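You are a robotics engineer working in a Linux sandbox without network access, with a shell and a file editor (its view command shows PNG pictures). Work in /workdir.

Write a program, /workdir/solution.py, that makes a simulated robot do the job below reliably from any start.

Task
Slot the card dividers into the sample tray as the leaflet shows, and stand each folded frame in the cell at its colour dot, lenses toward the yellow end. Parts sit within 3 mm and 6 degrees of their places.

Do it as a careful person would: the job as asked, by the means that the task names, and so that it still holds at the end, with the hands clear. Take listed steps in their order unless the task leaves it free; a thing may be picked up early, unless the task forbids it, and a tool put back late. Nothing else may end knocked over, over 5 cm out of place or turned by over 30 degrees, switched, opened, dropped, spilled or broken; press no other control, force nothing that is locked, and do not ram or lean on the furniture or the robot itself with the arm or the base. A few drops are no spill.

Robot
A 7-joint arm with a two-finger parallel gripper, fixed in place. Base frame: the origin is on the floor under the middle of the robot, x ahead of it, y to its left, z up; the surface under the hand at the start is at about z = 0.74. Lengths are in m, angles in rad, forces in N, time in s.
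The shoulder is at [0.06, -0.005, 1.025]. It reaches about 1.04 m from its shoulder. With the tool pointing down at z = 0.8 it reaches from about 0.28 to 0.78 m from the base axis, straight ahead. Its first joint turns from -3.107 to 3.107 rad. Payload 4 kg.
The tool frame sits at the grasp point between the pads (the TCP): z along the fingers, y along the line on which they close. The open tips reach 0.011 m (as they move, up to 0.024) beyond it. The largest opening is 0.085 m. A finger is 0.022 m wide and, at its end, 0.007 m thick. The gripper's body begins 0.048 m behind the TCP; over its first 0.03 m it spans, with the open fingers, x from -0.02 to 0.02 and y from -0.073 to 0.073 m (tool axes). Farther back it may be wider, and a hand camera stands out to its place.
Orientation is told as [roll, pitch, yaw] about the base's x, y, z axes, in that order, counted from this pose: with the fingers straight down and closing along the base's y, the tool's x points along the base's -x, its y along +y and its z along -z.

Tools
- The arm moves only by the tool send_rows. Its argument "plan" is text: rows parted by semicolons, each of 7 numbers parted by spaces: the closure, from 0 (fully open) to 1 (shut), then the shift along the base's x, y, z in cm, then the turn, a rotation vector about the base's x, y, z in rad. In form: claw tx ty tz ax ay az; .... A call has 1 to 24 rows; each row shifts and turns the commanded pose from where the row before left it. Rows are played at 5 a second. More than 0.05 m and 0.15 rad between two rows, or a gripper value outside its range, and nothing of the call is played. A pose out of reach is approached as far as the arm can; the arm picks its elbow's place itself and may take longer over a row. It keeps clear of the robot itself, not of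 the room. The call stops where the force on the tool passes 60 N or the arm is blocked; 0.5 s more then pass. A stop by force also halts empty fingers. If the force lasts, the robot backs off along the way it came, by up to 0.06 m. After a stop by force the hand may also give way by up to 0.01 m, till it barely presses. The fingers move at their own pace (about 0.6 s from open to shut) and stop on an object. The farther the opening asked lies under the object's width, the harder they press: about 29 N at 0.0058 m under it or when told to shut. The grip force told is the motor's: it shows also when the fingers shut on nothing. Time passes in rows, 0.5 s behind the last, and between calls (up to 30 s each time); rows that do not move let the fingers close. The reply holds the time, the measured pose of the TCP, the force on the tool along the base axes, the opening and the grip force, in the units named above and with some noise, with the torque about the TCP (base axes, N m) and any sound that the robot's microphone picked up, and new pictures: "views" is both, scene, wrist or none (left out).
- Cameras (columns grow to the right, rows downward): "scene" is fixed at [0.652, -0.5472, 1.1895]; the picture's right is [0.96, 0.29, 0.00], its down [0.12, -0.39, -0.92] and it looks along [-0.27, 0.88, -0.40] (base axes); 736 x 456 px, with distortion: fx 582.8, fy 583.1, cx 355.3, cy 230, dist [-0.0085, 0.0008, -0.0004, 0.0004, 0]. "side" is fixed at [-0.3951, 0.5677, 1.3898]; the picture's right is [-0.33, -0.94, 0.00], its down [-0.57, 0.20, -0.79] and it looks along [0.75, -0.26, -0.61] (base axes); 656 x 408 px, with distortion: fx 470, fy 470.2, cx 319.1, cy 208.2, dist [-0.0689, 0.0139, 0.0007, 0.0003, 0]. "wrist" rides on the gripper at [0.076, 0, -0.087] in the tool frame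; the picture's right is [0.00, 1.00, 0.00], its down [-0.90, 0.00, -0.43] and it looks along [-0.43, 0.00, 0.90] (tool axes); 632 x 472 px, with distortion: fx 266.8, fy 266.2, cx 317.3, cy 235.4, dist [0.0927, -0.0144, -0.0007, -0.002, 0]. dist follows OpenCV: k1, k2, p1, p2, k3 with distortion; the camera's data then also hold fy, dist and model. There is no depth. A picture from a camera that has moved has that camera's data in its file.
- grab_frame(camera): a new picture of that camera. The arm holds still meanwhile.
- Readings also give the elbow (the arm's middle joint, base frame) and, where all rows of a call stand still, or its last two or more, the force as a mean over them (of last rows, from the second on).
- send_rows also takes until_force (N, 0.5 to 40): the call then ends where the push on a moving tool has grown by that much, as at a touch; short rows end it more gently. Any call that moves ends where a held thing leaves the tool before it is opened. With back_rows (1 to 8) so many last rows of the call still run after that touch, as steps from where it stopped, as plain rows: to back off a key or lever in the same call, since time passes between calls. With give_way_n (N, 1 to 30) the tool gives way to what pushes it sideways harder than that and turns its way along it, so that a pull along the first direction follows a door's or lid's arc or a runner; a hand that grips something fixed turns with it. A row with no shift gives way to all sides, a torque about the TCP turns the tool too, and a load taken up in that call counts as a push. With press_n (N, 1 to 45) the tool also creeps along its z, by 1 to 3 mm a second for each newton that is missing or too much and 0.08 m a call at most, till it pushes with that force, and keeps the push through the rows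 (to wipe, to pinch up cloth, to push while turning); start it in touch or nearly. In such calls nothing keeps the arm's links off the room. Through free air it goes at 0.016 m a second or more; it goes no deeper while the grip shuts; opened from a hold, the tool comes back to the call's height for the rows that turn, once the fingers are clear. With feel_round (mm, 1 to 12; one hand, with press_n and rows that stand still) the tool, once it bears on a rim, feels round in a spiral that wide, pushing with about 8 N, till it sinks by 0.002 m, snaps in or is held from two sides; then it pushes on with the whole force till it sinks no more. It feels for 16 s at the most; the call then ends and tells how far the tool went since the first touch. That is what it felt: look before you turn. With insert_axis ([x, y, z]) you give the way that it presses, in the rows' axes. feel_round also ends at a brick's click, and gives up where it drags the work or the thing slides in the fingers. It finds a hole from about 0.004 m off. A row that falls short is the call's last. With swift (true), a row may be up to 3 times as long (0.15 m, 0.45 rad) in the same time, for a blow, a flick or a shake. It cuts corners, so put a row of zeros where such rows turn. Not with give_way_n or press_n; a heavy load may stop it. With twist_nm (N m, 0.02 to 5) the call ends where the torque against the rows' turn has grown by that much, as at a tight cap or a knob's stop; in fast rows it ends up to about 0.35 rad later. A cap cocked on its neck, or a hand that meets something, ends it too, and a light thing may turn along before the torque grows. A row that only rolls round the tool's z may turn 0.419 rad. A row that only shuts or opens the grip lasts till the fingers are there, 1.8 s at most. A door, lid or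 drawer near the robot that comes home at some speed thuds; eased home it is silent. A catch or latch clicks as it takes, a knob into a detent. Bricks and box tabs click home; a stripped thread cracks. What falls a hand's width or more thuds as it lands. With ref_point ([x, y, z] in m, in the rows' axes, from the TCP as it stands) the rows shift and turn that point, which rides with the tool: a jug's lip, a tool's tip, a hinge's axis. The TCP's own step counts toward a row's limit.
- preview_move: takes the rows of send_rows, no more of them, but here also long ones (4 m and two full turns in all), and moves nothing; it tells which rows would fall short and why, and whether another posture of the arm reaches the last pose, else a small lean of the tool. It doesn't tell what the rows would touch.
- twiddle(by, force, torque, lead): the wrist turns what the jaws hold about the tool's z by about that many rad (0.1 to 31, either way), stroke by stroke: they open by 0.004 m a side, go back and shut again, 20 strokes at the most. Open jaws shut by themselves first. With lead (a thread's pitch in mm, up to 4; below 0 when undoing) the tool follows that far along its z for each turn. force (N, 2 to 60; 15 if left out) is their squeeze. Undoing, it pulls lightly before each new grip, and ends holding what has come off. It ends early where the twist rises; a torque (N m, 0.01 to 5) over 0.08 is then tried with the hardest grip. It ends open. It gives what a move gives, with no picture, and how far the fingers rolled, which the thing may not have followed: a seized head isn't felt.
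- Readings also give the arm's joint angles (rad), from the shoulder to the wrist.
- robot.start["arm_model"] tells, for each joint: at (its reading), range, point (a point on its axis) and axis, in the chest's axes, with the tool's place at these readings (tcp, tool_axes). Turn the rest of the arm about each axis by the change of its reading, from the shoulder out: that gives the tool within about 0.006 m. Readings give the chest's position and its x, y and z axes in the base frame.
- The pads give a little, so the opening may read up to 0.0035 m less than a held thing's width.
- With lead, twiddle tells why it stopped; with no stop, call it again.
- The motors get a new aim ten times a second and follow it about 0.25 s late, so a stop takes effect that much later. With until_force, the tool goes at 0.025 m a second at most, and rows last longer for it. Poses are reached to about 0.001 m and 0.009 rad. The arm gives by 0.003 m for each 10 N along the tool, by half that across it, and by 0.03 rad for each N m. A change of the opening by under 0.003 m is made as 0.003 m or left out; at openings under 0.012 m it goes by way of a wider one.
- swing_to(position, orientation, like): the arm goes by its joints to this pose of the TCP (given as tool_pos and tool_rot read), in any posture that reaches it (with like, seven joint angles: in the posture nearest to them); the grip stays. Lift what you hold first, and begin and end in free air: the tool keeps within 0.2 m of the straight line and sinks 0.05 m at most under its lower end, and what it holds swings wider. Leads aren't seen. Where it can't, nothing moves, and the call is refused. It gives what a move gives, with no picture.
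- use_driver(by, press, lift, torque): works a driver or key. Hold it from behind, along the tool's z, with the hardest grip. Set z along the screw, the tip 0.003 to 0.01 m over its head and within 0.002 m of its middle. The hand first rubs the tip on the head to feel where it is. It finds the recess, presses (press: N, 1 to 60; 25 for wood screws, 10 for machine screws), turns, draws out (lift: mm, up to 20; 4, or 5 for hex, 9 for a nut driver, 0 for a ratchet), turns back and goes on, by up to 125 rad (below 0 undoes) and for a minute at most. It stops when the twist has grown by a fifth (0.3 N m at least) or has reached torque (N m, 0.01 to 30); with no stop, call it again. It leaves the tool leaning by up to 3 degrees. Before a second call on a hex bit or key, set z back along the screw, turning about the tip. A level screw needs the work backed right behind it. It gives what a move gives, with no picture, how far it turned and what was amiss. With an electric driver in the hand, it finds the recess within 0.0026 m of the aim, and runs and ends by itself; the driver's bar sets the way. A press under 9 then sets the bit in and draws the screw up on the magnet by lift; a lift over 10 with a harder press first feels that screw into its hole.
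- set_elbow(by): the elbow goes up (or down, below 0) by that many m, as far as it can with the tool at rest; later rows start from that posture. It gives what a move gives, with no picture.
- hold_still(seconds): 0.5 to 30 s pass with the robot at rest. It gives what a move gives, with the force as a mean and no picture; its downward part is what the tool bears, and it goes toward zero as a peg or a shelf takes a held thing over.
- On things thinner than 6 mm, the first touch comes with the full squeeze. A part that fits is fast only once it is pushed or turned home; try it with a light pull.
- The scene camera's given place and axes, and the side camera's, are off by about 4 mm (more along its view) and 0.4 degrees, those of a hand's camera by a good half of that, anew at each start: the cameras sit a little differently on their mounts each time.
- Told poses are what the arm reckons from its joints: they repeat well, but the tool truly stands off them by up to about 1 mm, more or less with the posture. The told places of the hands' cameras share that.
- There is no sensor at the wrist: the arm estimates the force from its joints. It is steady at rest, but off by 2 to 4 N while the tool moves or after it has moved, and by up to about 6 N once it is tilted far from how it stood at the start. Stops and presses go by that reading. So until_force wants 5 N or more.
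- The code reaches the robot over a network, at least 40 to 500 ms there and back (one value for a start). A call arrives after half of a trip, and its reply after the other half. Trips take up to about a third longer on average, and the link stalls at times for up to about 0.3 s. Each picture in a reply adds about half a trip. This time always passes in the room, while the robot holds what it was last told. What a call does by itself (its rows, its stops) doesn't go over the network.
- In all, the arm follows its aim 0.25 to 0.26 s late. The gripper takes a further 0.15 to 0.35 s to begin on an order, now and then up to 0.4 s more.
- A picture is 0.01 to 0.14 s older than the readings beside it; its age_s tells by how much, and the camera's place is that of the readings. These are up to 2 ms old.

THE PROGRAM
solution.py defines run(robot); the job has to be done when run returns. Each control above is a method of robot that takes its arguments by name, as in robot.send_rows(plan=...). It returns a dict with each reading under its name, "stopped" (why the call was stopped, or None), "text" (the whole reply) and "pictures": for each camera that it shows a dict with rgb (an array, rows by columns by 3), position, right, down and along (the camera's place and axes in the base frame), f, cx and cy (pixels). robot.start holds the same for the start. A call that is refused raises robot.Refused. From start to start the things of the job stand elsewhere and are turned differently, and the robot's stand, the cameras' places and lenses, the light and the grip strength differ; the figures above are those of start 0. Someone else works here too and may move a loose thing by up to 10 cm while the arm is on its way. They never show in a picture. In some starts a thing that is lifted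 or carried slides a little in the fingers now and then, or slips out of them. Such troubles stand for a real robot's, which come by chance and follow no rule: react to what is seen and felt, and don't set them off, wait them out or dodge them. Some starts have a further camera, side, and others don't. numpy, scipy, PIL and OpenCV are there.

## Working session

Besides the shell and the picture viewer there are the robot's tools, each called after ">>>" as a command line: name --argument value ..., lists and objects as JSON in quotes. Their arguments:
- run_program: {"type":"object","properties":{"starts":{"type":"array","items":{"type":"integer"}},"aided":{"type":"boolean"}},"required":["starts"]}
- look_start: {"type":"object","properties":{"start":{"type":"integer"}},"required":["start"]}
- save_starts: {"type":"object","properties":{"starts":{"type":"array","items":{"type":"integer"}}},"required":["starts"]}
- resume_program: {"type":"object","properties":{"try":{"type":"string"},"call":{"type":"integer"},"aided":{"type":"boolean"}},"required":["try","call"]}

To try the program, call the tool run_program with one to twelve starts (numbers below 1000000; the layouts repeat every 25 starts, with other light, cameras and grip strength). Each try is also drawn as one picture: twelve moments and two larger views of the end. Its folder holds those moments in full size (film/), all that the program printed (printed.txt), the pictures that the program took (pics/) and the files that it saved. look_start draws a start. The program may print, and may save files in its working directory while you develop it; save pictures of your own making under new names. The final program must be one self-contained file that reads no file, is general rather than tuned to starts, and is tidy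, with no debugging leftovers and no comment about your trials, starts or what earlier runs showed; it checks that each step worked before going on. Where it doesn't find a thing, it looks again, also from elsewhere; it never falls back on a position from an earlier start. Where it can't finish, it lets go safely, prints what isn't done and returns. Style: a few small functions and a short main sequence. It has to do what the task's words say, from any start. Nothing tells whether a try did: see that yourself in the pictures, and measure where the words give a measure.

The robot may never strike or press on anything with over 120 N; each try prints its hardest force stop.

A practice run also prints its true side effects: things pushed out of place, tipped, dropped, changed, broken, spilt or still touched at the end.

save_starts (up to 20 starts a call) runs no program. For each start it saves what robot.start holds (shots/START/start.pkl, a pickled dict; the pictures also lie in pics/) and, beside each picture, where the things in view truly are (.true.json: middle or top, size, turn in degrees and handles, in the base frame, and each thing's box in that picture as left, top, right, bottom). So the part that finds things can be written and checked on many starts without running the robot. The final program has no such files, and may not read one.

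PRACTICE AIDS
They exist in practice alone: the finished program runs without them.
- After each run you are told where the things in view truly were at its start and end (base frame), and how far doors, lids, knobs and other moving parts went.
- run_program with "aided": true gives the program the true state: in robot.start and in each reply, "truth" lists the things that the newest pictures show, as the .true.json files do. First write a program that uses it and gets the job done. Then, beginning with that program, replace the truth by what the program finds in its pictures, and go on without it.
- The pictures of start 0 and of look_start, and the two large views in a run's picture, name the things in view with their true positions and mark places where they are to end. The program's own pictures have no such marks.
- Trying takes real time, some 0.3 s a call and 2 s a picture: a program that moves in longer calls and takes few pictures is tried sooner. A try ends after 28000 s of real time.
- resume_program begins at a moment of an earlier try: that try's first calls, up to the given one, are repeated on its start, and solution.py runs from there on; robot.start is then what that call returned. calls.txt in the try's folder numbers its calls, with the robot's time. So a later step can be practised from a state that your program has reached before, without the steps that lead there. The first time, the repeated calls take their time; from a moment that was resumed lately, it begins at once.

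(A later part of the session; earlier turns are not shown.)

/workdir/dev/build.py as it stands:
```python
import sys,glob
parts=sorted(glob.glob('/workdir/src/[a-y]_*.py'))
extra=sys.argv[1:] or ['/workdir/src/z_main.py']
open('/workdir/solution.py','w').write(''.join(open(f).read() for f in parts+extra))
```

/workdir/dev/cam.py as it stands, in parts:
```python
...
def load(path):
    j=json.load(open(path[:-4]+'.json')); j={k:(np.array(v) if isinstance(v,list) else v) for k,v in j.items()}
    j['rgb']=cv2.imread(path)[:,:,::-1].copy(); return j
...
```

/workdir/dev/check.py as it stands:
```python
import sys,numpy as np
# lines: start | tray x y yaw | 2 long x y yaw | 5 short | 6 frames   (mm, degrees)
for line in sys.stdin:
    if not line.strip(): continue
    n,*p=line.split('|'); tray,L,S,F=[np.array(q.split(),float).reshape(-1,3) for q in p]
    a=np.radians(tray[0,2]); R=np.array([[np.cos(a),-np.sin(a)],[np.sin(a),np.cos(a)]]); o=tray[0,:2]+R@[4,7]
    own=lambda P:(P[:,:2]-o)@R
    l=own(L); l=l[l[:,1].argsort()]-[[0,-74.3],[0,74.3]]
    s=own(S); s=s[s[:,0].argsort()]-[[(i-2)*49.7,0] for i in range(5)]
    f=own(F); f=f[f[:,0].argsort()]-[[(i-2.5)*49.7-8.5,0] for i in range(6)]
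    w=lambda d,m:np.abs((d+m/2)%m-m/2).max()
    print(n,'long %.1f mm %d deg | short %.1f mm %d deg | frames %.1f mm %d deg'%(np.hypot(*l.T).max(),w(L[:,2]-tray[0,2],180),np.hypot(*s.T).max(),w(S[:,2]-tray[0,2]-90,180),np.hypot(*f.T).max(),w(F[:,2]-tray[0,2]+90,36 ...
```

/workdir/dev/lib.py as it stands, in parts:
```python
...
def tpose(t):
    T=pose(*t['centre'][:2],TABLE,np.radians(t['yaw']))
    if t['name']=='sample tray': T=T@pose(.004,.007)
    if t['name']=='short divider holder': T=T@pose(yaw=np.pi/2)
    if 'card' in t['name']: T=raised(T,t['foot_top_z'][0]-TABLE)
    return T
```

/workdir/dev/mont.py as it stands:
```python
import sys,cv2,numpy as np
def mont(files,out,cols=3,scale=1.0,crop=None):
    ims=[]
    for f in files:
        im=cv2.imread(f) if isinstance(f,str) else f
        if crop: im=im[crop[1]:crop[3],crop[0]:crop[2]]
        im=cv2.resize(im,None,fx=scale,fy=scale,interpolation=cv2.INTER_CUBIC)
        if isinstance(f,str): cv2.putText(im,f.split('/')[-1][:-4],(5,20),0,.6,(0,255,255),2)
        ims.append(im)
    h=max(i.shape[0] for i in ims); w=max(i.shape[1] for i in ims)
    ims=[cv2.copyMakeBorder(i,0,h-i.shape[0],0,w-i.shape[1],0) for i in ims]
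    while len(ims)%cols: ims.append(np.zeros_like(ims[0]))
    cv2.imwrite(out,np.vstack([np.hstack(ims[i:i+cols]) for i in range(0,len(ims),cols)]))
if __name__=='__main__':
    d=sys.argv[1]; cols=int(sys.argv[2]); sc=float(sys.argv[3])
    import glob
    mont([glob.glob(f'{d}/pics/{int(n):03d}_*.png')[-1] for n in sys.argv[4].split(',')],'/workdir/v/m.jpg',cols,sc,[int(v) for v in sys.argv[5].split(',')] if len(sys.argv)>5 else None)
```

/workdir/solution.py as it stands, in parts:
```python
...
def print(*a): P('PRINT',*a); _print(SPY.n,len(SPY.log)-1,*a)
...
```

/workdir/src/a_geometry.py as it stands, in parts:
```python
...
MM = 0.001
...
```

```bash
cd /workdir && python3 dev/build.py && cp solution.py dev/solution_054.py && awk 'length>120' solution.py | wc -l; wc -l solution.py; python3 - <<'E'
import ast,re,collections
src=open('/workdir/solution.py').read(); t=ast.parse(src)
names=set()
for n in ast.walk(t):
    if isinstance(n,(ast.FunctionDef,ast.ClassDef)): names.add(n.name)
    if isinstance(n,ast.Name) and isinstance(n.ctx,ast.Store): names.add(n.id)
    if isinstance(n,ast.alias): names.add(n.asname or n.name)
    if isinstance(n,ast.arg): names.add(n.arg)
print([n for n in names if len(re.findall(r'\b'+re.escape(n)+r'\b',src))<2])
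print(re.findall(r'.*(?:truth|open\(|start \d|trial|debug).*',src))
E
python3 -m pyflakes solution.py 2>&1 | head
```

```text
0
1533 solution.py
['run']
[]
python3.13: No module named pyflakes
```

>>> run_program --starts '[310,311,312,313,314,315,316,317,318,319]'

```text
start 310: the program ran to its end; ended at 647 s after 345 calls; force stops 0; side effects: none; picture: runs/054_start310/film.png
truly, at the start (base frame, m): sample tray middle [0.556, -0.029, 0.75], turned -88.0 degrees; long card divider middle [0.345, -0.019, 0.758], turned -103.0 degrees; long card divider middle [0.382, -0.028, 0.758], turned -103.0 degrees; short card divider middle [0.638, 0.326, 0.758], turned -19.0 degrees; short card divider middle [0.627, 0.292, 0.758], turned -19.0 degrees; short card divider middle [0.615, 0.258, 0.758], turned -19.0 degrees; short card divider middle [0.603, 0.224, 0.758], turned -19.0 degrees; short card divider middle [0.592, 0.19, 0.758], turned -19.0 degrees; sample frame middle [0.655, -0.351, 0.761], turned 174.0 degrees; sample frame middle [0.378, -0.268, 0.761], turned -151.0 degrees; sample frame middle [0.731, -0.471, 0.761], turned -119.0 degrees; sample frame middle [0.506, -0.496, 0.761], turned 76.0 degrees; sample frame middle [0.684, -0.273, 0.761], turned -164.0 degrees; sample frame middle [0.479, -0.37, 0.761], turned -163.0 degrees; right temple middle [0.377, -0.274, 0.766], turned to 0.0 degrees (shut 0.0, open 90.0); left temple middle [0.388, -0.279, 0.766], turned to 8.0 degrees (shut 8.0, open 90.0)
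truly, at the end (base frame, m): sample tray middle [0.555, -0.03, 0.75], turned -88.0 degrees; long card divider middle [0.488, -0.036, 0.758], turned 92.0 degrees; long card divider middle [0.636, -0.032, 0.758], turned 92.0 degrees; short card divider middle [0.559, 0.065, 0.758], turned 2.0 degrees; short card divider middle [0.56, 0.015, 0.758], turned 2.0 degrees; short card divider middle [0.562, -0.034, 0.758], turned 2.0 degrees; short card divider middle [0.563, -0.083, 0.758], turned 2.0 degrees; short card divider middle [0.565, -0.133, 0.758], turned 2.0 degrees; sample frame middle [0.558, 0.098, 0.765], turned -179.0 degrees; sample frame middle [0.56, 0.048, 0.765], turned -179.0 degrees; sample frame middle [0.561, -0.001, 0.765], turned -178.0 degrees; sample frame middle [0.563, -0.05, 0.765], turned -179.0 degrees; sample frame middle [0.563, -0.1, 0.765], turned -178.0 degrees; sample frame middle [0.565, -0.15, 0.765], turned -178.0 degrees; left temple middle [0.567, -0.115, 0.77], turned to 8.0 degrees (shut 8.0, open 90.0); right temple middle [0.56, -0.106, 0.77], turned to 0.0 degrees (shut 0.0, open 90.0)
truly, parts that move: right temple turns from 0 (shut) to 90 (open) degrees: 0 at the start, 0 to 0.2 on the way, 0 at the end; left temple turns from 8 (shut) to 90 (open) degrees: 8 at the start, 8 to 8 on the way, 8 at the end; left temple turns from 8 (shut) to 90 (open) degrees: 8 at the start, 8 to 8 on the way, 8 at the end; left temple turns from 8 (shut) to 90 (open) degrees: 8 at the start, 8 to 8 on the way, 8 at the end; left temple turns from 8 (shut) to 90 (open) degrees: 8 at the start, 8 to 8 on the way, 8 at the end; left temple turns from 8 (shut) to 90 (open) degrees: 8 at the start, 8 to 8 on the way, 8 at the end; left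 temple turns from 8 (shut) to 90 (open) degrees: 8 at the start, 8 to 8 on the way, 8 at the end; left temple turns from 8 (shut) to 90 (open) degrees: 8 at the start, 8 to 8 on the way, 8 at the end

start 311: the program ran to its end; ended at 570 s after 335 calls; force stops 0; side effects: none; picture: runs/054_start311/film.png
truly, at the start (base frame, m): sample tray middle [0.444, 0.421, 0.75], turned -51.0 degrees; long card divider middle [0.301, 0.25, 0.758], turned -46.0 degrees; long card divider middle [0.328, 0.277, 0.758], turned -46.0 degrees; short card divider middle [0.159, 0.634, 0.758], turned 45.0 degrees; short card divider middle [0.184, 0.608, 0.758], turned 45.0 degrees; short card divider middle [0.209, 0.582, 0.758], turned 45.0 degrees; short card divider middle [0.235, 0.557, 0.758], turned 45.0 degrees; short card divider middle [0.26, 0.531, 0.758], turned 45.0 degrees; sample frame middle [0.704, 0.25, 0.761], turned 66.0 degrees; sample frame middle [0.52, 0.159, 0.761], turned -115.0 degrees; sample frame middle [0.899, 0.155, 0.761], turned 177.0 degrees; sample frame middle [0.691, -0.001, 0.761], turned -154.0 degrees; sample frame middle [0.613, 0.287, 0.761], turned 51.0 degrees; sample frame middle [0.622, 0.03, 0.761], turned 59.0 degrees; steel test ball middle [0.103, 0.425, 0.752], turned -45.0 degrees; odds tin middle [0.103, 0.425, 0.749], turned -45.0 degrees
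truly, at the end (base frame, m): sample tray middle [0.445, 0.419, 0.75], turned -51.0 degrees; long card divider middle [0.509, 0.467, 0.758], turned 129.0 degrees; long card divider middle [0.394, 0.375, 0.758], turned 129.0 degrees; short card divider middle [0.39, 0.498, 0.758], turned 39.0 degrees; short card divider middle [0.42, 0.459, 0.758], turned 39.0 degrees; short card divider middle [0.451, 0.421, 0.758], turned 39.0 degrees; short card divider middle [0.482, 0.382, 0.758], turned 39.0 degrees; short card divider middle [0.513, 0.343, 0.758], turned 39.0 degrees; sample frame middle [0.371, 0.524, 0.765], turned -141.0 degrees; sample frame middle [0.4, 0.486, 0.765], turned -142.0 degrees; sample frame middle [0.431, 0.445, 0.765], turned -141.0 degrees; sample frame middle [0.463, 0.407, 0.765], turned -142.0 degrees; sample frame middle [0.493, 0.368, 0.765], turned -141.0 degrees; sample frame middle [0.524, 0.329, 0.765], turned -141.0 degrees; left temple middle [0.505, 0.359, 0.77], turned to 8.0 degrees (shut 8.0, open 90.0); right temple middle [0.494, 0.362, 0.77], turned to 0.0 degrees (shut 0.0, open 90.0)
truly, parts that move: right temple turns from 0 (shut) to 90 (open) degrees: 0 at the start, 0 to 0.5 on the way, 0 at the end; left temple turns from 8 (shut) to 90 (open) degrees: 8 at the start, 8 to 8 on the way, 8 at the end

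start 312: the program ran to its end; ended at 566 s after 357 calls; force stops 0; side effects: none; picture: runs/054_start312/film.png
truly, at the start (base frame, m): sample tray middle [0.438, 0.426, 0.75], turned -44.0 degrees; long card divider middle [0.295, 0.246, 0.758], turned -45.0 degrees; long card divider middle [0.322, 0.273, 0.758], turned -45.0 degrees; short card divider middle [0.173, 0.631, 0.758], turned 43.0 degrees; short card divider middle [0.197, 0.605, 0.758], turned 43.0 degrees; short card divider middle [0.222, 0.579, 0.758], turned 43.0 degrees; short card divider middle [0.246, 0.552, 0.758], turned 43.0 degrees; short card divider middle [0.27, 0.526, 0.758], turned 43.0 degrees; sample frame middle [0.723, 0.166, 0.761], turned 41.0 degrees; sample frame middle [0.518, 0.179, 0.761], turned -148.0 degrees; sample frame middle [0.808, 0.139, 0.761], turned -148.0 degrees; sample frame middle [0.768, -0.054, 0.761], turned -133.0 degrees; sample frame middle [0.659, 0.263, 0.761], turned 17.0 degrees; sample frame middle [0.596, -0.007, 0.761], turned -38.0 degrees; long divider holder middle [0.309, 0.259, 0.746], turned -45.0 degrees; right temple middle [0.518, 0.173, 0.766], turned to 0.0 degrees (shut 0.0, open 90.0)
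truly, at the end (base frame, m): sample tray middle [0.439, 0.426, 0.75], turned -45.0 degrees; long card divider middle [0.393, 0.375, 0.758], turned 135.0 degrees; long card divider middle [0.497, 0.481, 0.758], turned 135.0 degrees; short card divider middle [0.516, 0.359, 0.758], turned 45.0 degrees; short card divider middle [0.481, 0.393, 0.758], turned 45.0 degrees; short card divider middle [0.445, 0.428, 0.758], turned 45.0 degrees; short card divider middle [0.41, 0.462, 0.758], turned 45.0 degrees; short card divider middle [0.375, 0.497, 0.758], turned 45.0 degrees; sample frame middle [0.352, 0.521, 0.765], turned -134.0 degrees; sample frame middle [0.387, 0.486, 0.765], turned -134.0 degrees; sample frame middle [0.422, 0.451, 0.765], turned -134.0 degrees; sample frame middle [0.458, 0.416, 0.765], turned -134.0 degrees; sample frame middle [0.492, 0.381, 0.765], turned -134.0 degrees; sample frame middle [0.528, 0.346, 0.765], turned -134.0 degrees; left temple middle [0.505, 0.372, 0.77], turned to 8.0 degrees (shut 8.0, open 90.0); right temple middle [0.493, 0.374, 0.77], turned to 0.0 degrees (shut 0.0, open 90.0)
truly, parts that move: right temple turns from 0 (shut) to 90 (open) degrees: 0 at the start, 0 to 0 on the way, 0 at the end; left temple turns from 8 (shut) to 90 (open) degrees: 8 at the start, 8 to 8 on the way, 8 at the end

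start 313: the program ran to its end; ended at 573 s after 312 calls; force stops 0; side effects: none; picture: runs/054_start313/film.png
truly, at the start (base frame, m): sample tray middle [0.416, 0.476, 0.75], turned -35.0 degrees; long card divider middle [0.215, 0.333, 0.758], turned -52.0 degrees; long card divider middle [0.245, 0.356, 0.758], turned -52.0 degrees; short card divider middle [0.117, 0.771, 0.758], turned 41.0 degrees; short card divider middle [0.141, 0.744, 0.758], turned 41.0 degrees; short card divider middle [0.165, 0.717, 0.758], turned 41.0 degrees; short card divider middle [0.189, 0.69, 0.758], turned 41.0 degrees; short card divider middle [0.212, 0.663, 0.758], turned 41.0 degrees; sample frame middle [0.693, 0.249, 0.761], turned 107.0 degrees; sample frame middle [0.444, 0.182, 0.761], turned -138.0 degrees; sample frame middle [0.757, 0.15, 0.761], turned -116.0 degrees; sample frame middle [0.562, 0.096, 0.761], turned -169.0 degrees; sample frame middle [0.594, 0.313, 0.761], turned 25.0 degrees; sample frame middle [0.472, 0.149, 0.761], turned -127.0 degrees; long divider holder middle [0.23, 0.345, 0.746], turned -52.0 degrees; right temple middle [0.445, 0.175, 0.766], turned to 0.0 degrees (shut 0.0, open 90.0)
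truly, at the end (base frame, m): sample tray middle [0.416, 0.476, 0.75], turned -35.0 degrees; long card divider middle [0.464, 0.541, 0.758], turned 145.0 degrees; long card divider middle [0.38, 0.419, 0.758], turned 145.0 degrees; short card divider middle [0.503, 0.423, 0.758], turned 55.0 degrees; short card divider middle [0.462, 0.452, 0.758], turned 55.0 degrees; short card divider middle [0.422, 0.479, 0.758], turned 55.0 degrees; short card divider middle [0.382, 0.508, 0.758], turned 55.0 degrees; short card divider middle [0.341, 0.536, 0.758], turned 55.0 degrees; sample frame middle [0.315, 0.556, 0.765], turned -124.0 degrees; sample frame middle [0.355, 0.528, 0.765], turned -125.0 degrees; sample frame middle [0.397, 0.499, 0.765], turned -125.0 degrees; sample frame middle [0.437, 0.471, 0.765], turned -124.0 degrees; sample frame middle [0.477, 0.441, 0.765], turned -125.0 degrees; sample frame middle [0.517, 0.413, 0.765], turned -125.0 degrees; left temple middle [0.491, 0.435, 0.77], turned to 8.0 degrees (shut 8.0, open 90.0); right temple middle [0.479, 0.435, 0.77], turned to 0.0 degrees (shut 0.0, open 90.0)
truly, parts that move: right temple turns from 0 (shut) to 90 (open) degrees: 0 at the start, 0 to 0 on the way, 0 at the end; left temple turns from 8 (shut) to 90 (open) degrees: 8 at the start, 8 to 8 on the way, 8 at the end

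start 314: the program ran to its end; ended at 542 s after 340 calls; force stops 0; side effects: none; picture: runs/054_start314/film.png
truly, at the start (base frame, m): sample tray middle [0.393, 0.507, 0.75], turned -58.0 degrees; long card divider middle [0.211, 0.329, 0.758], turned -44.0 degrees; long card divider middle [0.237, 0.356, 0.758], turned -44.0 degrees; short card divider middle [0.092, 0.738, 0.758], turned 36.0 degrees; short card divider middle [0.114, 0.709, 0.758], turned 36.0 degrees; short card divider middle [0.135, 0.68, 0.758], turned 36.0 degrees; short card divider middle [0.156, 0.651, 0.758], turned 36.0 degrees; short card divider middle [0.177, 0.622, 0.758], turned 36.0 degrees; sample frame middle [0.623, 0.262, 0.761], turned -131.0 degrees; sample frame middle [0.431, 0.229, 0.761], turned -146.0 degrees; sample frame middle [0.79, 0.308, 0.761], turned 127.0 degrees; sample frame middle [0.595, 0.072, 0.761], turned 19.0 degrees; sample frame middle [0.629, 0.399, 0.761], turned -102.0 degrees; sample frame middle [0.513, 0.11, 0.761], turned -150.0 degrees; right temple middle [0.431, 0.222, 0.766], turned to 0.0 degrees (shut 0.0, open 90.0); left temple middle [0.442, 0.218, 0.766], turned to 8.0 degrees (shut 8.0, open 90.0)
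truly, at the end (base frame, m): sample tray middle [0.393, 0.506, 0.75], turned -58.0 degrees; long card divider middle [0.464, 0.546, 0.758], turned 122.0 degrees; long card divider middle [0.337, 0.468, 0.758], turned 122.0 degrees; short card divider middle [0.349, 0.591, 0.758], turned 32.0 degrees; short card divider middle [0.375, 0.549, 0.758], turned 32.0 degrees; short card divider middle [0.401, 0.507, 0.758], turned 32.0 degrees; short card divider middle [0.426, 0.464, 0.758], turned 32.0 degrees; short card divider middle [0.452, 0.422, 0.758], turned 32.0 degrees; sample frame middle [0.333, 0.619, 0.765], turned -148.0 degrees; sample frame middle [0.359, 0.576, 0.765], turned -148.0 degrees; sample frame middle [0.384, 0.535, 0.765], turned -149.0 degrees; sample frame middle [0.41, 0.493, 0.765], turned -149.0 degrees; sample frame middle [0.436, 0.451, 0.765], turned -148.0 degrees; sample frame middle [0.461, 0.407, 0.765], turned -148.0 degrees; left temple middle [0.471, 0.396, 0.77], turned to 8.0 degrees (shut 8.0, open 90.0); right temple middle [0.46, 0.4, 0.77], turned to 0.0 degrees (shut 0.0, open 90.0)
truly, parts that move: right temple turns from 0 (shut) to 90 (open) degrees: 0 at the start, 0 to 0 on the way, 0 at the end; left temple turns from 8 (shut) to 90 (open) degrees: 8 at the start, 8 to 8 on the way, 8 at the end; left temple turns from 8 (shut) to 90 (open) degrees: 8 at the start, 8 to 8 on the way, 8 at the end; left temple turns from 8 (shut) to 90 (open) degrees: 8 at the start, 8 to 8 on the way, 8 at the end; left temple turns from 8 (shut) to 90 (open) degrees: 8 at the start, 8 to 8 on the way, 8 at the end; left temple turns from 8 (shut) to 90 (open) degrees: 8 at the start, 8 to 8 on the way, 8 at the end; left temple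 turns from 8 (shut) to 90 (open) degrees: 8 at the start, 8 to 8 on the way, 8 at the end

start 315: the program ran to its end; ended at 760 s after 396 calls; force stops 0; side effects: none; picture: runs/054_start315/film.png
truly, at the start (base frame, m): sample tray middle [0.459, 0.345, 0.75], turned -46.0 degrees; long card divider middle [0.269, 0.252, 0.758], turned -49.0 degrees; long card divider middle [0.298, 0.277, 0.758], turned -49.0 degrees; short card divider middle [0.223, 0.667, 0.758], turned 26.0 degrees; short card divider middle [0.239, 0.635, 0.758], turned 26.0 degrees; short card divider middle [0.255, 0.602, 0.758], turned 26.0 degrees; short card divider middle [0.27, 0.57, 0.758], turned 26.0 degrees; short card divider middle [0.286, 0.537, 0.758], turned 26.0 degrees; sample frame middle [0.621, 0.241, 0.761], turned 40.0 degrees; sample frame middle [0.517, 0.117, 0.761], turned -147.0 degrees; sample frame middle [0.808, 0.116, 0.761], turned 90.0 degrees; sample frame middle [0.667, 0.003, 0.761], turned -73.0 degrees; sample frame middle [0.688, 0.357, 0.761], turned 104.0 degrees; sample frame middle [0.576, 0.064, 0.761], turned -142.0 degrees; long divider holder middle [0.284, 0.265, 0.746], turned -49.0 degrees; right temple middle [0.516, 0.111, 0.766], turned to 0.0 degrees (shut 0.0, open 90.0)
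truly, at the end (base frame, m): sample tray middle [0.459, 0.344, 0.75], turned -46.0 degrees; long card divider middle [0.519, 0.398, 0.758], turned 134.0 degrees; long card divider middle [0.412, 0.294, 0.758], turned 134.0 degrees; short card divider middle [0.535, 0.275, 0.758], turned 44.0 degrees; short card divider middle [0.5, 0.31, 0.758], turned 44.0 degrees; short card divider middle [0.466, 0.346, 0.758], turned 44.0 degrees; short card divider middle [0.431, 0.381, 0.758], turned 44.0 degrees; short card divider middle [0.397, 0.417, 0.758], turned 44.0 degrees; sample frame middle [0.375, 0.441, 0.765], turned -136.0 degrees; sample frame middle [0.408, 0.405, 0.765], turned -135.0 degrees; sample frame middle [0.444, 0.369, 0.765], turned -136.0 degrees; sample frame middle [0.479, 0.334, 0.765], turned -135.0 degrees; sample frame middle [0.513, 0.298, 0.765], turned -135.0 degrees; sample frame middle [0.548, 0.263, 0.765], turned -135.0 degrees; left temple middle [0.526, 0.29, 0.77], turned to 8.0 degrees (shut 8.0, open 90.0); right temple middle [0.549, 0.257, 0.77], turned to 0.0 degrees (shut 0.0, open 90.0)
truly, parts that move: right temple turns from 0 (shut) to 90 (open) degrees: 0 at the start, 0 to 0.2 on the way, 0 at the end; left temple turns from 8 (shut) to 90 (open) degrees: 8 at the start, 8 to 8 on the way, 8 at the end; left temple turns from 8 (shut) to 90 (open) degrees: 8 at the start, 8 to 8 on the way, 8 at the end; left temple turns from 8 (shut) to 90 (open) degrees: 8 at the start, 8 to 8 on the way, 8 at the end; left temple turns from 8 (shut) to 90 (open) degrees: 8 at the start, 8 to 8 on the way, 8 at the end; left temple turns from 8 (shut) to 90 (open) degrees: 8 at the start, 8 to 8 on the way, 8 at the end; left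 temple turns from 8 (shut) to 90 (open) degrees: 8 at the start, 8 to 8 on the way, 8 at the end; left temple turns from 8 (shut) to 90 (open) degrees: 8 at the start, 8 to 8 on the way, 8 at the end

start 316: the program ran to its end; ended at 656 s after 342 calls; force stops 0; side effects: none; picture: runs/054_start316/film.png
truly, at the start (base frame, m): sample tray middle [0.437, 0.39, 0.75], turned -54.0 degrees; long card divider middle [0.32, 0.241, 0.758], turned -45.0 degrees; long card divider middle [0.347, 0.268, 0.758], turned -45.0 degrees; short card divider middle [0.137, 0.626, 0.758], turned 72.0 degrees; short card divider middle [0.171, 0.615, 0.758], turned 72.0 degrees; short card divider middle [0.205, 0.604, 0.758], turned 72.0 degrees; short card divider middle [0.24, 0.593, 0.758], turned 72.0 degrees; short card divider middle [0.274, 0.582, 0.758], turned 72.0 degrees; sample frame middle [0.69, 0.159, 0.761], turned -146.0 degrees; sample frame middle [0.5, 0.151, 0.761], turned -128.0 degrees; sample frame middle [0.753, 0.042, 0.761], turned 177.0 degrees; sample frame middle [0.659, -0.046, 0.761], turned 99.0 degrees; sample frame middle [0.662, 0.305, 0.761], turned -155.0 degrees; sample frame middle [0.563, 0.028, 0.761], turned 76.0 degrees; left temple middle [0.548, 0.028, 0.766], turned to 8.0 degrees (shut 8.0, open 90.0); right temple middle [0.502, 0.145, 0.766], turned to 0.0 degrees (shut 0.0, open 90.0)
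truly, at the end (base frame, m): sample tray middle [0.438, 0.389, 0.75], turned -54.0 degrees; long card divider middle [0.384, 0.347, 0.758], turned -54.0 degrees; long card divider middle [0.505, 0.434, 0.758], turned -54.0 degrees; short card divider middle [0.387, 0.471, 0.758], turned 36.0 degrees; short card divider middle [0.415, 0.43, 0.758], turned 36.0 degrees; short card divider middle [0.444, 0.391, 0.758], turned 36.0 degrees; short card divider middle [0.473, 0.35, 0.758], turned 36.0 degrees; short card divider middle [0.502, 0.31, 0.758], turned 36.0 degrees; sample frame middle [0.37, 0.498, 0.765], turned -144.0 degrees; sample frame middle [0.397, 0.458, 0.765], turned -144.0 degrees; sample frame middle [0.426, 0.417, 0.765], turned -144.0 degrees; sample frame middle [0.455, 0.377, 0.765], turned -144.0 degrees; sample frame middle [0.484, 0.337, 0.765], turned -144.0 degrees; sample frame middle [0.514, 0.295, 0.765], turned -145.0 degrees; left temple middle [0.495, 0.326, 0.77], turned to 8.0 degrees (shut 8.0, open 90.0); right temple middle [0.514, 0.289, 0.77], turned to 0.0 degrees (shut 0.0, open 90.0)
truly, parts that move: left temple turns from 8 (shut) to 90 (open) degrees: 8 at the start, 8 to 8 on the way, 8 at the end; right temple turns from 0 (shut) to 90 (open) degrees: 0 at the start, 0 to 0 on the way, 0 at the end; right temple turns from 0 (shut) to 90 (open) degrees: 0 at the start, 0 to 0 on the way, 0 at the end; right temple turns from 0 (shut) to 90 (open) degrees: 0 at the start, 0 to 0 on the way, 0 at the end; left temple turns from 8 (shut) to 90 (open) degrees: 8 at the start, 8 to 8 on the way, 8 at the end; left temple turns from 8 (shut) to 90 (open) degrees: 8 at the start, 8 to 8 on the way, 8 at the end

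start 317: the program ran to its end; ended at 578 s after 331 calls; force stops 0; side effects: none; picture: runs/054_start317/film.png
truly, at the start (base frame, m): sample tray middle [0.444, 0.346, 0.75], turned -35.0 degrees; long card divider middle [0.296, 0.177, 0.758], turned -53.0 degrees; long card divider middle [0.327, 0.2, 0.758], turned -53.0 degrees; short card divider middle [0.235, 0.645, 0.758], turned 34.0 degrees; short card divider middle [0.255, 0.615, 0.758], turned 34.0 degrees; short card divider middle [0.275, 0.585, 0.758], turned 34.0 degrees; short card divider middle [0.296, 0.556, 0.758], turned 34.0 degrees; short card divider middle [0.316, 0.526, 0.758], turned 34.0 degrees; sample frame middle [0.753, 0.131, 0.761], turned -137.0 degrees; sample frame middle [0.528, 0.069, 0.761], turned 62.0 degrees; sample frame middle [0.835, 0.104, 0.761], turned 36.0 degrees; sample frame middle [0.658, -0.136, 0.761], turned -90.0 degrees; sample frame middle [0.689, 0.217, 0.761], turned 58.0 degrees; sample frame middle [0.619, -0.025, 0.761], turned -160.0 degrees; left temple middle [0.513, 0.074, 0.766], turned to 8.0 degrees (shut 8.0, open 90.0); right temple middle [0.525, 0.075, 0.766], turned to 0.0 degrees (shut 0.0, open 90.0)
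truly, at the end (base frame, m): sample tray middle [0.445, 0.345, 0.75], turned -35.0 degrees; long card divider middle [0.494, 0.409, 0.758], turned 145.0 degrees; long card divider middle [0.408, 0.288, 0.758], turned 145.0 degrees; short card divider middle [0.371, 0.405, 0.758], turned 55.0 degrees; short card divider middle [0.411, 0.377, 0.758], turned 55.0 degrees; short card divider middle [0.451, 0.348, 0.758], turned 55.0 degrees; short card divider middle [0.492, 0.32, 0.758], turned 55.0 degrees; short card divider middle [0.532, 0.291, 0.758], turned 55.0 degrees; sample frame middle [0.344, 0.426, 0.765], turned -125.0 degrees; sample frame middle [0.385, 0.397, 0.765], turned -125.0 degrees; sample frame middle [0.426, 0.367, 0.765], turned -125.0 degrees; sample frame middle [0.466, 0.34, 0.765], turned -125.0 degrees; sample frame middle [0.507, 0.311, 0.765], turned -125.0 degrees; sample frame middle [0.547, 0.282, 0.765], turned -125.0 degrees; left temple middle [0.399, 0.391, 0.77], turned to 8.0 degrees (shut 8.0, open 90.0); right temple middle [0.387, 0.39, 0.77], turned to 0.0 degrees (shut 0.0, open 90.0)
truly, parts that move: left temple turns from 8 (shut) to 90 (open) degrees: 8 at the start, 8 to 8 on the way, 8 at the end; right temple turns from 0 (shut) to 90 (open) degrees: 0 at the start, 0 to 0.1 on the way, 0 at the end; right temple turns from 0 (shut) to 90 (open) degrees: 0 at the start, 0 to 0 on the way, 0 at the end; right temple turns from 0 (shut) to 90 (open) degrees: 0 at the start, 0 to 0 on the way, 0 at the end

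start 318: the program ran to its end; ended at 776 s after 404 calls; force stops 0; side effects: none; picture: runs/054_start318/film.png
truly, at the start (base frame, m): sample tray middle [0.411, 0.42, 0.75], turned -48.0 degrees; long card divider middle [0.257, 0.292, 0.758], turned -47.0 degrees; long card divider middle [0.285, 0.318, 0.758], turned -47.0 degrees; short card divider middle [0.189, 0.718, 0.758], turned 24.0 degrees; short card divider middle [0.203, 0.685, 0.758], turned 24.0 degrees; short card divider middle [0.218, 0.652, 0.758], turned 24.0 degrees; short card divider middle [0.233, 0.619, 0.758], turned 24.0 degrees; short card divider middle [0.247, 0.586, 0.758], turned 24.0 degrees; sample frame middle [0.763, 0.312, 0.761], turned -149.0 degrees; sample frame middle [0.482, 0.109, 0.761], turned 32.0 degrees; sample frame middle [0.706, 0.19, 0.761], turned 124.0 degrees; sample frame middle [0.709, 0.057, 0.761], turned 4.0 degrees; sample frame middle [0.623, 0.299, 0.761], turned 27.0 degrees; sample frame middle [0.595, 0.116, 0.761], turned 22.0 degrees; long divider holder middle [0.271, 0.305, 0.746], turned -47.0 degrees; left temple middle [0.471, 0.12, 0.766], turned to 8.0 degrees (shut 8.0, open 90.0)
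truly, at the end (base frame, m): sample tray middle [0.411, 0.418, 0.75], turned -49.0 degrees; long card divider middle [0.473, 0.469, 0.758], turned 131.0 degrees; long card divider middle [0.362, 0.371, 0.758], turned 131.0 degrees; short card divider middle [0.352, 0.494, 0.758], turned 41.0 degrees; short card divider middle [0.385, 0.457, 0.758], turned 41.0 degrees; short card divider middle [0.418, 0.42, 0.758], turned 41.0 degrees; short card divider middle [0.45, 0.383, 0.758], turned 41.0 degrees; short card divider middle [0.483, 0.346, 0.758], turned 41.0 degrees; sample frame middle [0.331, 0.52, 0.765], turned -139.0 degrees; sample frame middle [0.363, 0.483, 0.765], turned -139.0 degrees; sample frame middle [0.396, 0.446, 0.765], turned -138.0 degrees; sample frame middle [0.429, 0.408, 0.765], turned -138.0 degrees; sample frame middle [0.461, 0.371, 0.765], turned -138.0 degrees; sample frame middle [0.494, 0.333, 0.765], turned -138.0 degrees; left temple middle [0.473, 0.362, 0.77], turned to 8.0 degrees (shut 8.0, open 90.0); right temple middle [0.462, 0.365, 0.77], turned to 0.0 degrees (shut 0.0, open 90.0)
truly, parts that move: left temple turns from 8 (shut) to 90 (open) degrees: 8 at the start, 8 to 8 on the way, 8 at the end; right temple turns from 0 (shut) to 90 (open) degrees: 0 at the start, 0 to 0 on the way, 0 at the end

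start 319: the program ran to its end; ended at 853 s after 450 calls; force stops 0; side effects: none; picture: runs/054_start319/film.png
truly, at the start (base frame, m): sample tray middle [0.587, 0.464, 0.75], turned -54.0 degrees; long card divider middle [0.433, 0.307, 0.758], turned -38.0 degrees; long card divider middle [0.457, 0.337, 0.758], turned -38.0 degrees; short card divider middle [0.255, 0.672, 0.758], turned 43.0 degrees; short card divider middle [0.28, 0.646, 0.758], turned 43.0 degrees; short card divider middle [0.304, 0.62, 0.758], turned 43.0 degrees; short card divider middle [0.329, 0.593, 0.758], turned 43.0 degrees; short card divider middle [0.354, 0.567, 0.758], turned 43.0 degrees; sample frame middle [0.744, 0.315, 0.761], turned -122.0 degrees; sample frame middle [0.629, 0.189, 0.761], turned 46.0 degrees; sample frame middle [0.892, 0.14, 0.761], turned -24.0 degrees; sample frame middle [0.746, -0.006, 0.761], turned -35.0 degrees; sample frame middle [0.779, 0.247, 0.761], turned 36.0 degrees; sample frame middle [0.68, 0.128, 0.761], turned 67.0 degrees; long divider holder middle [0.445, 0.322, 0.746], turned -38.0 degrees; left temple middle [0.616, 0.197, 0.766], turned to 8.0 degrees (shut 8.0, open 90.0)
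truly, at the end (base frame, m): sample tray middle [0.587, 0.464, 0.75], turned -54.0 degrees; long card divider middle [0.654, 0.509, 0.758], turned -54.0 degrees; long card divider middle [0.534, 0.421, 0.758], turned 126.0 degrees; short card divider middle [0.652, 0.385, 0.758], turned 36.0 degrees; short card divider middle [0.623, 0.425, 0.758], turned 36.0 degrees; short card divider middle [0.594, 0.465, 0.758], turned 36.0 degrees; short card divider middle [0.565, 0.505, 0.758], turned 36.0 degrees; short card divider middle [0.536, 0.545, 0.758], turned 36.0 degrees; sample frame middle [0.518, 0.572, 0.765], turned -144.0 degrees; sample frame middle [0.546, 0.531, 0.765], turned -144.0 degrees; sample frame middle [0.575, 0.491, 0.765], turned -144.0 degrees; sample frame middle [0.605, 0.451, 0.765], turned -143.0 degrees; sample frame middle [0.634, 0.412, 0.765], turned -144.0 degrees; sample frame middle [0.663, 0.372, 0.765], turned -145.0 degrees; left temple middle [0.645, 0.402, 0.77], turned to 8.0 degrees (shut 8.0, open 90.0); right temple middle [0.663, 0.365, 0.77], turned to 0.0 degrees (shut 0.0, open 90.0)
truly, parts that move: left temple turns from 8 (shut) to 90 (open) degrees: 8 at the start, 8 to 8 on the way, 8 at the end; right temple turns from 0 (shut) to 90 (open) degrees: 0 at the start, 0 to 0.4 on the way, 0 at the end; right temple turns from 0 (shut) to 90 (open) degrees: 0 at the start, 0 to 0 on the way, 0 at the end; right temple turns from 0 (shut) to 90 (open) degrees: 0 at the start, 0 to 0 on the way, 0 at the end; right temple turns from 0 (shut) to 90 (open) degrees: 0 at the start, 0 to 0 on the way, 0 at the end; right temple turns from 0 (shut) to 90 (open) degrees: 0.4 at the start, 0.4 to 0.4 on the way, 0.4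 at the end
```

```bash
cd /workdir && cmp solution.py dev/solution_054.py && python3 dev/check.py <<'E'
310|555 -30 -88|488 -36 92 636 -32 92|559 65 2 560 15 2 562 -34 2 563 -83 2 565 -133 2|558 98 -179 560 48 -179 561 -1 -178 563 -50 -179 563 -100 -178 565 -150 -178
311|445 419 -51|509 467 129 394 375 129|390 498 39 420 459 39 451 421 39 482 382 39 513 343 39|371 524 -141 400 486 -142 431 445 -141 463 407 -142 493 368 -141 524 329 -141
312|439 426 -45|393 375 135 497 481 135|516 359 45 481 393 45 445 428 45 410 462 45 375 497 45|352 521 -134 387 486 -134 422 451 -134 458 416 -134 492 381 -134 528 346 -134
313|416 476 -35|464 541 145 380 419 145|503 423 55 462 452 55 422 479 55 382 508 55 341 536 55|315 556 -124 355 528 -125 397 499 -125 437 471 -124 477 441 -125 517 413 -125
314|393 506 -58|464 546 122 337 468 122|349 591 32 375 549 32 401 507 32 426 464 32 452 422 32|333 619 -148 359 576 -148 384 535 -149 410 493 -149 436 451 -148 461 407 -148
315|459 344 -46|519 398 134 412 294 134|535 275 44 500 310 44 466 346 44 431 381 44 397 417 44|375 441 -136 408 405 -135 444 369 -136 479 334 -135 513 298 -135 548 263 -135
316|438 389 -54|384 347 -54 505 434 -54|387 471 36 415 430 36 444 391 36 473 350 36 502 310 36|370 498 -144 397 458 -144 426 417 -144 455 377 -144 484 337 -144 514 295 -145
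317|445 345 -35|494 409 145 408 288 145|371 405 55 411 377 55 451 348 55 492 320 55 532 291 55|344 426 -125 385 397 -125 426 367 -125 466 340 -125 507 311 -125 547 282 -125
318|411 418 -49|473 469 131 362 371 131|352 494 41 385 457 41 418 420 41 450 383 41 483 346 41|331 520 -139 363 483 -139 396 446 -138 429 408 -138 461 371 -138 494 333 -138
319|587 464 -54|654 509 -54 534 421 126|652 385 36 623 425 36 594 465 36 565 505 36 536 545 36|518 572 -144 546 531 -144 575 491 -144 605 451 -143 634 412 -144 663 372 -145
E
cat runs/054_start31*/printed.txt | head; cat dev/ends.py; ls runs/054_start319 runs/054_start319/film; head -5 runs/054_start319/calls.txt
```

```text
310 long 0.9 mm 0 deg | short 1.0 mm 0 deg | frames 1.5 mm 1 deg mean frame [ 0.6 -0.2]
311 long 1.9 mm 0 deg | short 2.5 mm 0 deg | frames 2.2 mm 1 deg mean frame [-0.1 -0.7]
312 long 2.3 mm 0 deg | short 2.1 mm 0 deg | frames 1.5 mm 1 deg mean frame [-0.2 -1.1]
313 long 2.0 mm 0 deg | short 2.3 mm 0 deg | frames 1.1 mm 1 deg mean frame [-0.2  0.3]
314 long 1.5 mm 0 deg | short 1.7 mm 0 deg | frames 2.3 mm 1 deg mean frame [0.3 0.5]
315 long 1.4 mm 0 deg | short 1.5 mm 0 deg | frames 1.3 mm 1 deg mean frame [ 0.5 -0.1]
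316 long 2.1 mm 0 deg | short 2.5 mm 0 deg | frames 2.1 mm 1 deg mean frame [-0.2  0.1]
317 long 1.7 mm 0 deg | short 1.8 mm 0 deg | frames 1.5 mm 0 deg mean frame [0.1 0.7]
318 long 2.1 mm 0 deg | short 1.8 mm 0 deg | frames 1.8 mm 1 deg mean frame [-1.3 -0.2]
319 long 1.2 mm 0 deg | short 1.5 mm 0 deg | frames 1.1 mm 1 deg mean frame [ 0.3 -0. ]
import sys,glob,cv2,numpy as np
ims=[]
for d in sorted(glob.glob(f'/workdir/runs/{sys.argv[1]}_*')):
    f=sorted(glob.glob(d+'/pics/*_wrist.png'))[-3]
    im=cv2.resize(cv2.imread(f),(474,354),interpolation=cv2.INTER_AREA); cv2.putText(im,d.split('start')[1],(5,22),0,.7,(0,255,255),2); ims.append(im)
while len(ims)%4: ims.append(ims[0]*0)
cv2.imwrite('/workdir/v/m.jpg',np.vstack([np.hstack(ims[i:i+4]) for i in range(0,len(ims),4)]))
runs/054_start319:
calls.txt
film
film.png
pics
printed.txt
solution.py

runs/054_start319/film:
00_0s.png
01_24s.png
02_108s.png
03_136s.png
04_169s.png
05_216s.png
06_283s.png
07_352s.png
08_439s.png
09_550s.png
10_720s.png
11_853s.png
1 1.1 s send_rows
2 4.6 s swing_to
3 6.3 s send_rows
4 11.2 s send_rows
5 11.5 s grab_frame
```

```bash
cd /workdir/dev && cat t_cell.py; python3 t_cell.py '053*'; python3 ends.py 054
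```

```text
from lib import *
import re
W=[];D={};F=[];rel=[];C0=[];C1=[];LG=[]
for run in sorted(glob.glob('/workdir/runs/'+sys.argv[1]+'*')):
    if not os.path.exists(run+'/log.pkl'): continue
    L=pickle.load(open(run+'/log.pkl','rb'))
    if len(L['log'])<60: continue
    for l in open(run+'/log.txt'):
        m=re.search(r' (\S+) (black|red|brown|blue|pink|green) .*true (\S+) (\S+) (\S+) yaw (\S+)',l)
        if m and abs(float(m[4]))<4: D.setdefault(m[1],[]).append([float(m[k]) for k in(3,4,5,6)])
    M=L['moves']
    for k,(n,tag,r) in enumerate(M):
        if tag=='carry/set_down/release/open_to':
            W.append((M[k-1][2]['grip_width']*1e3,r['grip_width']*1e3)); a=r['tool_rot'][2]; y=np.array([-np.sin(a),np.cos(a),0])
            rel.append((abs((np.array(r['contact_force'])-M[k-1][2]['contact_force'])@y),M[k-1][2]['contact_force'][2]))
    def cards(es,name='short card divider'):
        out={}
        for e in es:
            tr=[t for t in e['truth'] if t['name']=='sample tray']
            if not tr: continue
            for t in e['truth']:
                if t['name']==name:
                    p=(inv(tpose(tr[0]))@tpose(t))[:2,3]/MM
                    if name[0]=='l': out[np.sign(p[1])]=p-[0,np.sign(p[1])*74.3]
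                    elif abs(p[1])<5: out[round(p[0]/49.67)]=p-[round(p[0]/49.67)*49.67,0]
        return out
    first=[i for i,e in enumerate(L['log']) if any(f[0] in FRAMES for f in e.get('fits',[])) and e['tag']=='take'][0]
    a,b=cards(L['log'][first-2:first]),cards(L['log'][-6:])
    la,lb=cards(L['log'][first-2:first],'long card divider'),cards(L['log'][-6:],'long card divider')
    if len(a)==5 and len(b)==5: C0.append([a[n] for n in range(-2,3)]); C1.append([b[n] for n in range(-2,3)])
    if len(la)==2 and len(lb)==2: LG.append([la[-1],la[1],lb[-1],lb[1]])
print('width held/open',np.percentile(W,[5,50,95],axis=0).T)
print('side force on release, down force',np.percentile(rel,[50,90,100],axis=0).T)
for k,v in D.items(): print(k,len(v),'true-fit mean',np.mean(v,0),'sd',np.std(v,0))
print('short before frames',np.mean(C0,0).T,'after',np.mean(C1,0).T,len(C0)); print('long before/after',np.mean(LG,0).T)
width held/open [[23.54 23.9  24.1 ]
 [27.2  27.9  28.5 ]]
side force on release, down force [[1.04 2.41 2.85]
 [3.2  6.27 8.5 ]]
take 36 true-fit mean [0.07 0.02 0.03 0.03] sd [0.76 0.76 0.3  0.27]
take/in_hand 34 true-fit mean [-0.09 -0.09  0.1   0.13] sd [0.81 0.67 1.15 0.3 ]
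carry/in_hand 30 true-fit mean [-0.09  0.37  0.35  0.03] sd [0.7  0.65 1.03 0.31]
is_home/is_home 61 true-fit mean [ 0.27  0.54 -0.01 -0.01] sd [0.37 0.71 0.37 0.31]
stage/in_hand 6 true-fit mean [ 0.03  0.12 -1.85  0.17] sd [1.11 0.41 2.3  0.3 ]
short before frames [[-0.38 -0.59 -0.43 -0.91 -1.11]
 [-0.35 -0.34 -0.34 -0.41 -0.2 ]] after [[-0.17 -0.49 -0.35 -0.51 -0.62]
 [-0.82 -0.77 -0.75 -0.82 -0.78]] 5
long before/after [[-0.54 -0.46 -0.7  -1.  ]
 [-0.46 -0.27 -0.63 -0.85]]
```

View /workdir/v/m.jpg

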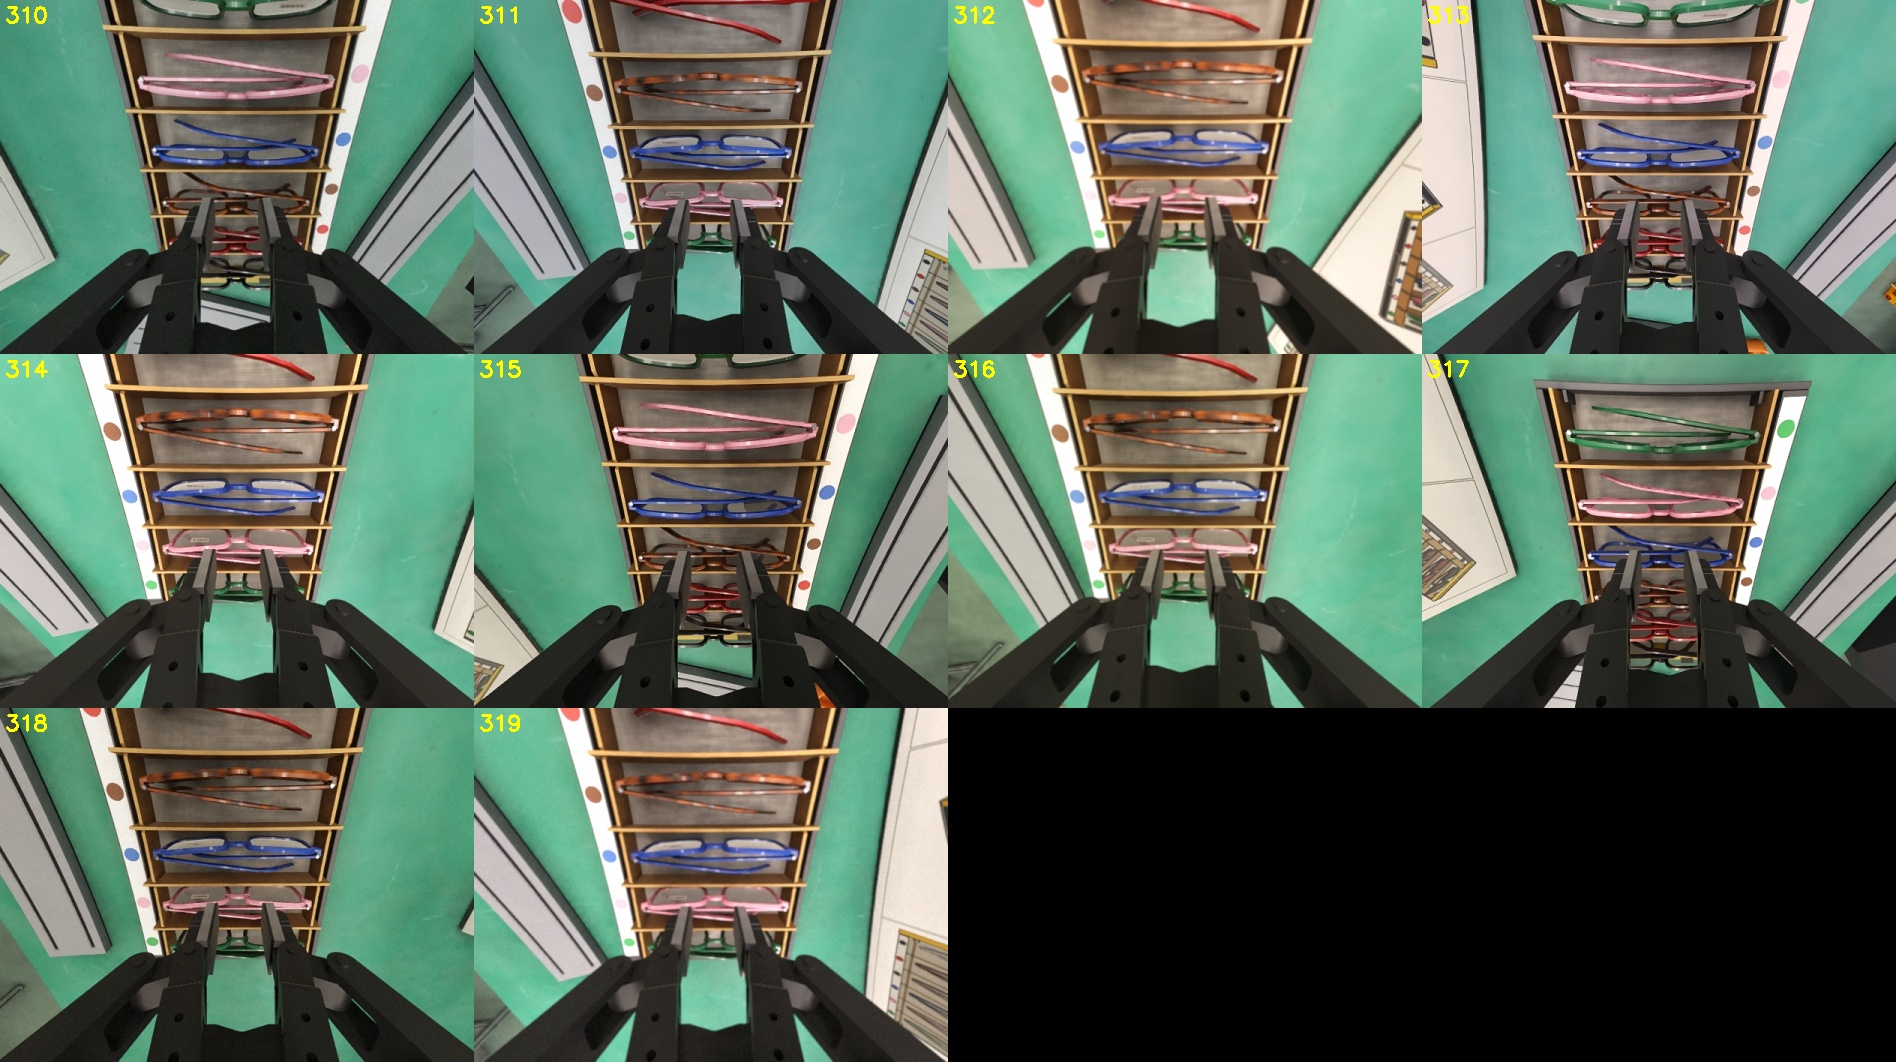

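```bash
cd /workdir/dev && cat > t_marg.py <<'E'
from lib import *
for run in sorted(r for a in sys.argv[1:] for r in glob.glob('/workdir/runs/'+a+'*')):
    if not os.path.exists(run+'/log.pkl'): continue
    L=pickle.load(open(run+'/log.pkl','rb'))
    if len(L['log'])<60: continue
    out={}
    for e in L['log'][-6:]:
        tr=[t for t in e['truth'] if t['name']=='sample tray']
        if not tr: continue
        for t in e['truth']:
            p=(inv(tpose(tr[0]))@tpose(t))[:2,3]/MM if 'yaw' in t and 'centre' in t else None
            if t['name']=='long card divider': out['l',np.sign(p[1])]=p-[0,np.sign(p[1])*74.3]
            if t['name']=='short card divider': out['s',round(p[0]/49.67)]=p-[round(p[0]/49.67)*49.67,0]
            if t['name']=='sample frame':
                k=round((p[0]+8.5)/49.67+2.5); out['f',k]=p-[(k-2.5)*49.67-8.5,0]
    print(run[-12:],*[(c,max([v for k,v in out.items() if k[0]==c] or [np.zeros(2)],key=norm).round(1)) for c in 'lsf'])
print(tr[0])
E
python3 t_marg.py 048 049 051 053; cat slips.py; sed -n 1,3p ../runs/054_start319/calls.txt; ls ../runs/054_start319/pics | head -4; cat ../runs/054_start319/pics/$(ls ../runs/054_start319/pics | grep json | sed -n 5p)
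```

```text
048_start226 ('l', array([-0.8, -0.7])) ('s', array([-0.8, -1.5])) ('f', array([-0.2, -1.5]))
048_start231 ('l', array([-1.2, -0.7])) ('s', array([-1.8, -1. ])) ('f', array([-0.9, -1. ]))
048_start233 ('l', array([-0.9, -0.6])) ('s', array([-1.4, -1.7])) ('f', array([ 0.8, -2.6]))
048_start237 ('l', array([-1.6,  0.1])) ('s', array([-1.2, -0.8])) ('f', array([ 0.6, -2. ]))
049_start235 ('l', array([-1.4, -0.8])) ('s', array([-0.5, -1.9])) ('f', array([ 1.6, -1.2]))
049_start239 ('l', array([ 0. , -1.3])) ('s', array([-0.8, -1.5])) ('f', array([ 1.2, -1.6]))
049_start241 ('l', array([-1. , -1.7])) ('s', array([-1.3, -1.6])) ('f', array([-1.7,  0.2]))
049_start244 ('l', array([-1. , -0.6])) ('s', array([-1.2, -0.8])) ('f', array([  13.6, -154.8]))
051_start119 ('l', array([-1. , -0.6])) ('s', array([ 0.1, -2. ])) ('f', array([ 0.1, -1.6]))
051_start244 ('l', array([-1.8, -0.1])) ('s', array([-1.8, -0.2])) ('f', array([  15.8, -160.1]))
053_start244 ('l', array([-1. , -0.6])) ('s', array([-1.2, -0.8])) ('f', array([ 0.5, -1.6]))
053_start260 ('l', array([-1.2, -1.3])) ('s', array([ 0.5, -1.7])) ('f', array([-1.5, -0.9]))
053_start262 ('l', array([-1.2, -0.7])) ('s', array([-1. , -1.3])) ('f', array([-0.9,  0.1]))
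053_start269 ('l', array([-1. , -0.6])) ('s', array([-0.4, -1.4])) ('f', array([ 0.4, -1.5]))
053_start273 ('l', array([-0.6, -0.9])) ('s', array([-0.6, -0.4])) ('f', array([1.2, 1.7]))
{'name': 'sample tray', 'centre': [0.456, 0.502, 0.75], 'size': [0.312, 0.192, 0.02], 'yaw': -36.0, 'tilt': 0, 'foot_top_z': [0.74, 0.76]}
import pickle,glob,sys,os
for d in sorted(glob.glob('/workdir/runs/0[12]*')):
    if not os.path.exists(d+'/log.pkl'): continue
    if len(sys.argv)>1 and not any(a in d for a in sys.argv[1:]): continue
    M=pickle.load(open(d+'/log.pkl','rb')).get('moves',[]); t0=None; n=0; out=[]; gf=[]
    for k,tag,r in M:
        if tag.endswith('grip/open_to') and r['grip_width']>.001: t0=r['time_s']; n+=1; w=r['grip_width']; gf.append(r['grasp_force'])
        elif tag.endswith('open_to'): t0=None
        elif t0 and (r['grip_width']<.001 or 'left the tool' in str(r['stopped'])):
            out.append('grasp#%d w%.0f call %d %s +%.1fs z%.0f'%(n,w*1000,k,tag,r['time_s']-t0,1000*(r['tool_pos'][2]-.74))); t0=None
    print(os.path.basename(d),'grasps',n,'F %.0f'%(sum(gf)/max(1,len(gf))),out)
1 1.1 s send_rows
2 4.6 s swing_to
3 6.3 s send_rows
000_scene.json
000_scene.png
000_side.json
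000_side.png
{"position": [0.6005, -0.1307, 1.1662], "right": [0.9283, -0.3719, -0.0005], "down": [-0.335, -0.8369, 0.4328], "along": [-0.1613, -0.4016, -0.9015], "f": 266.8, "cx": 317.3, "cy": 235.4, "fy": 266.2, "dist": [0.0927, -0.0144, -0.0007, -0.002, 0], "model": "radial", "age_s": 0.101}
```

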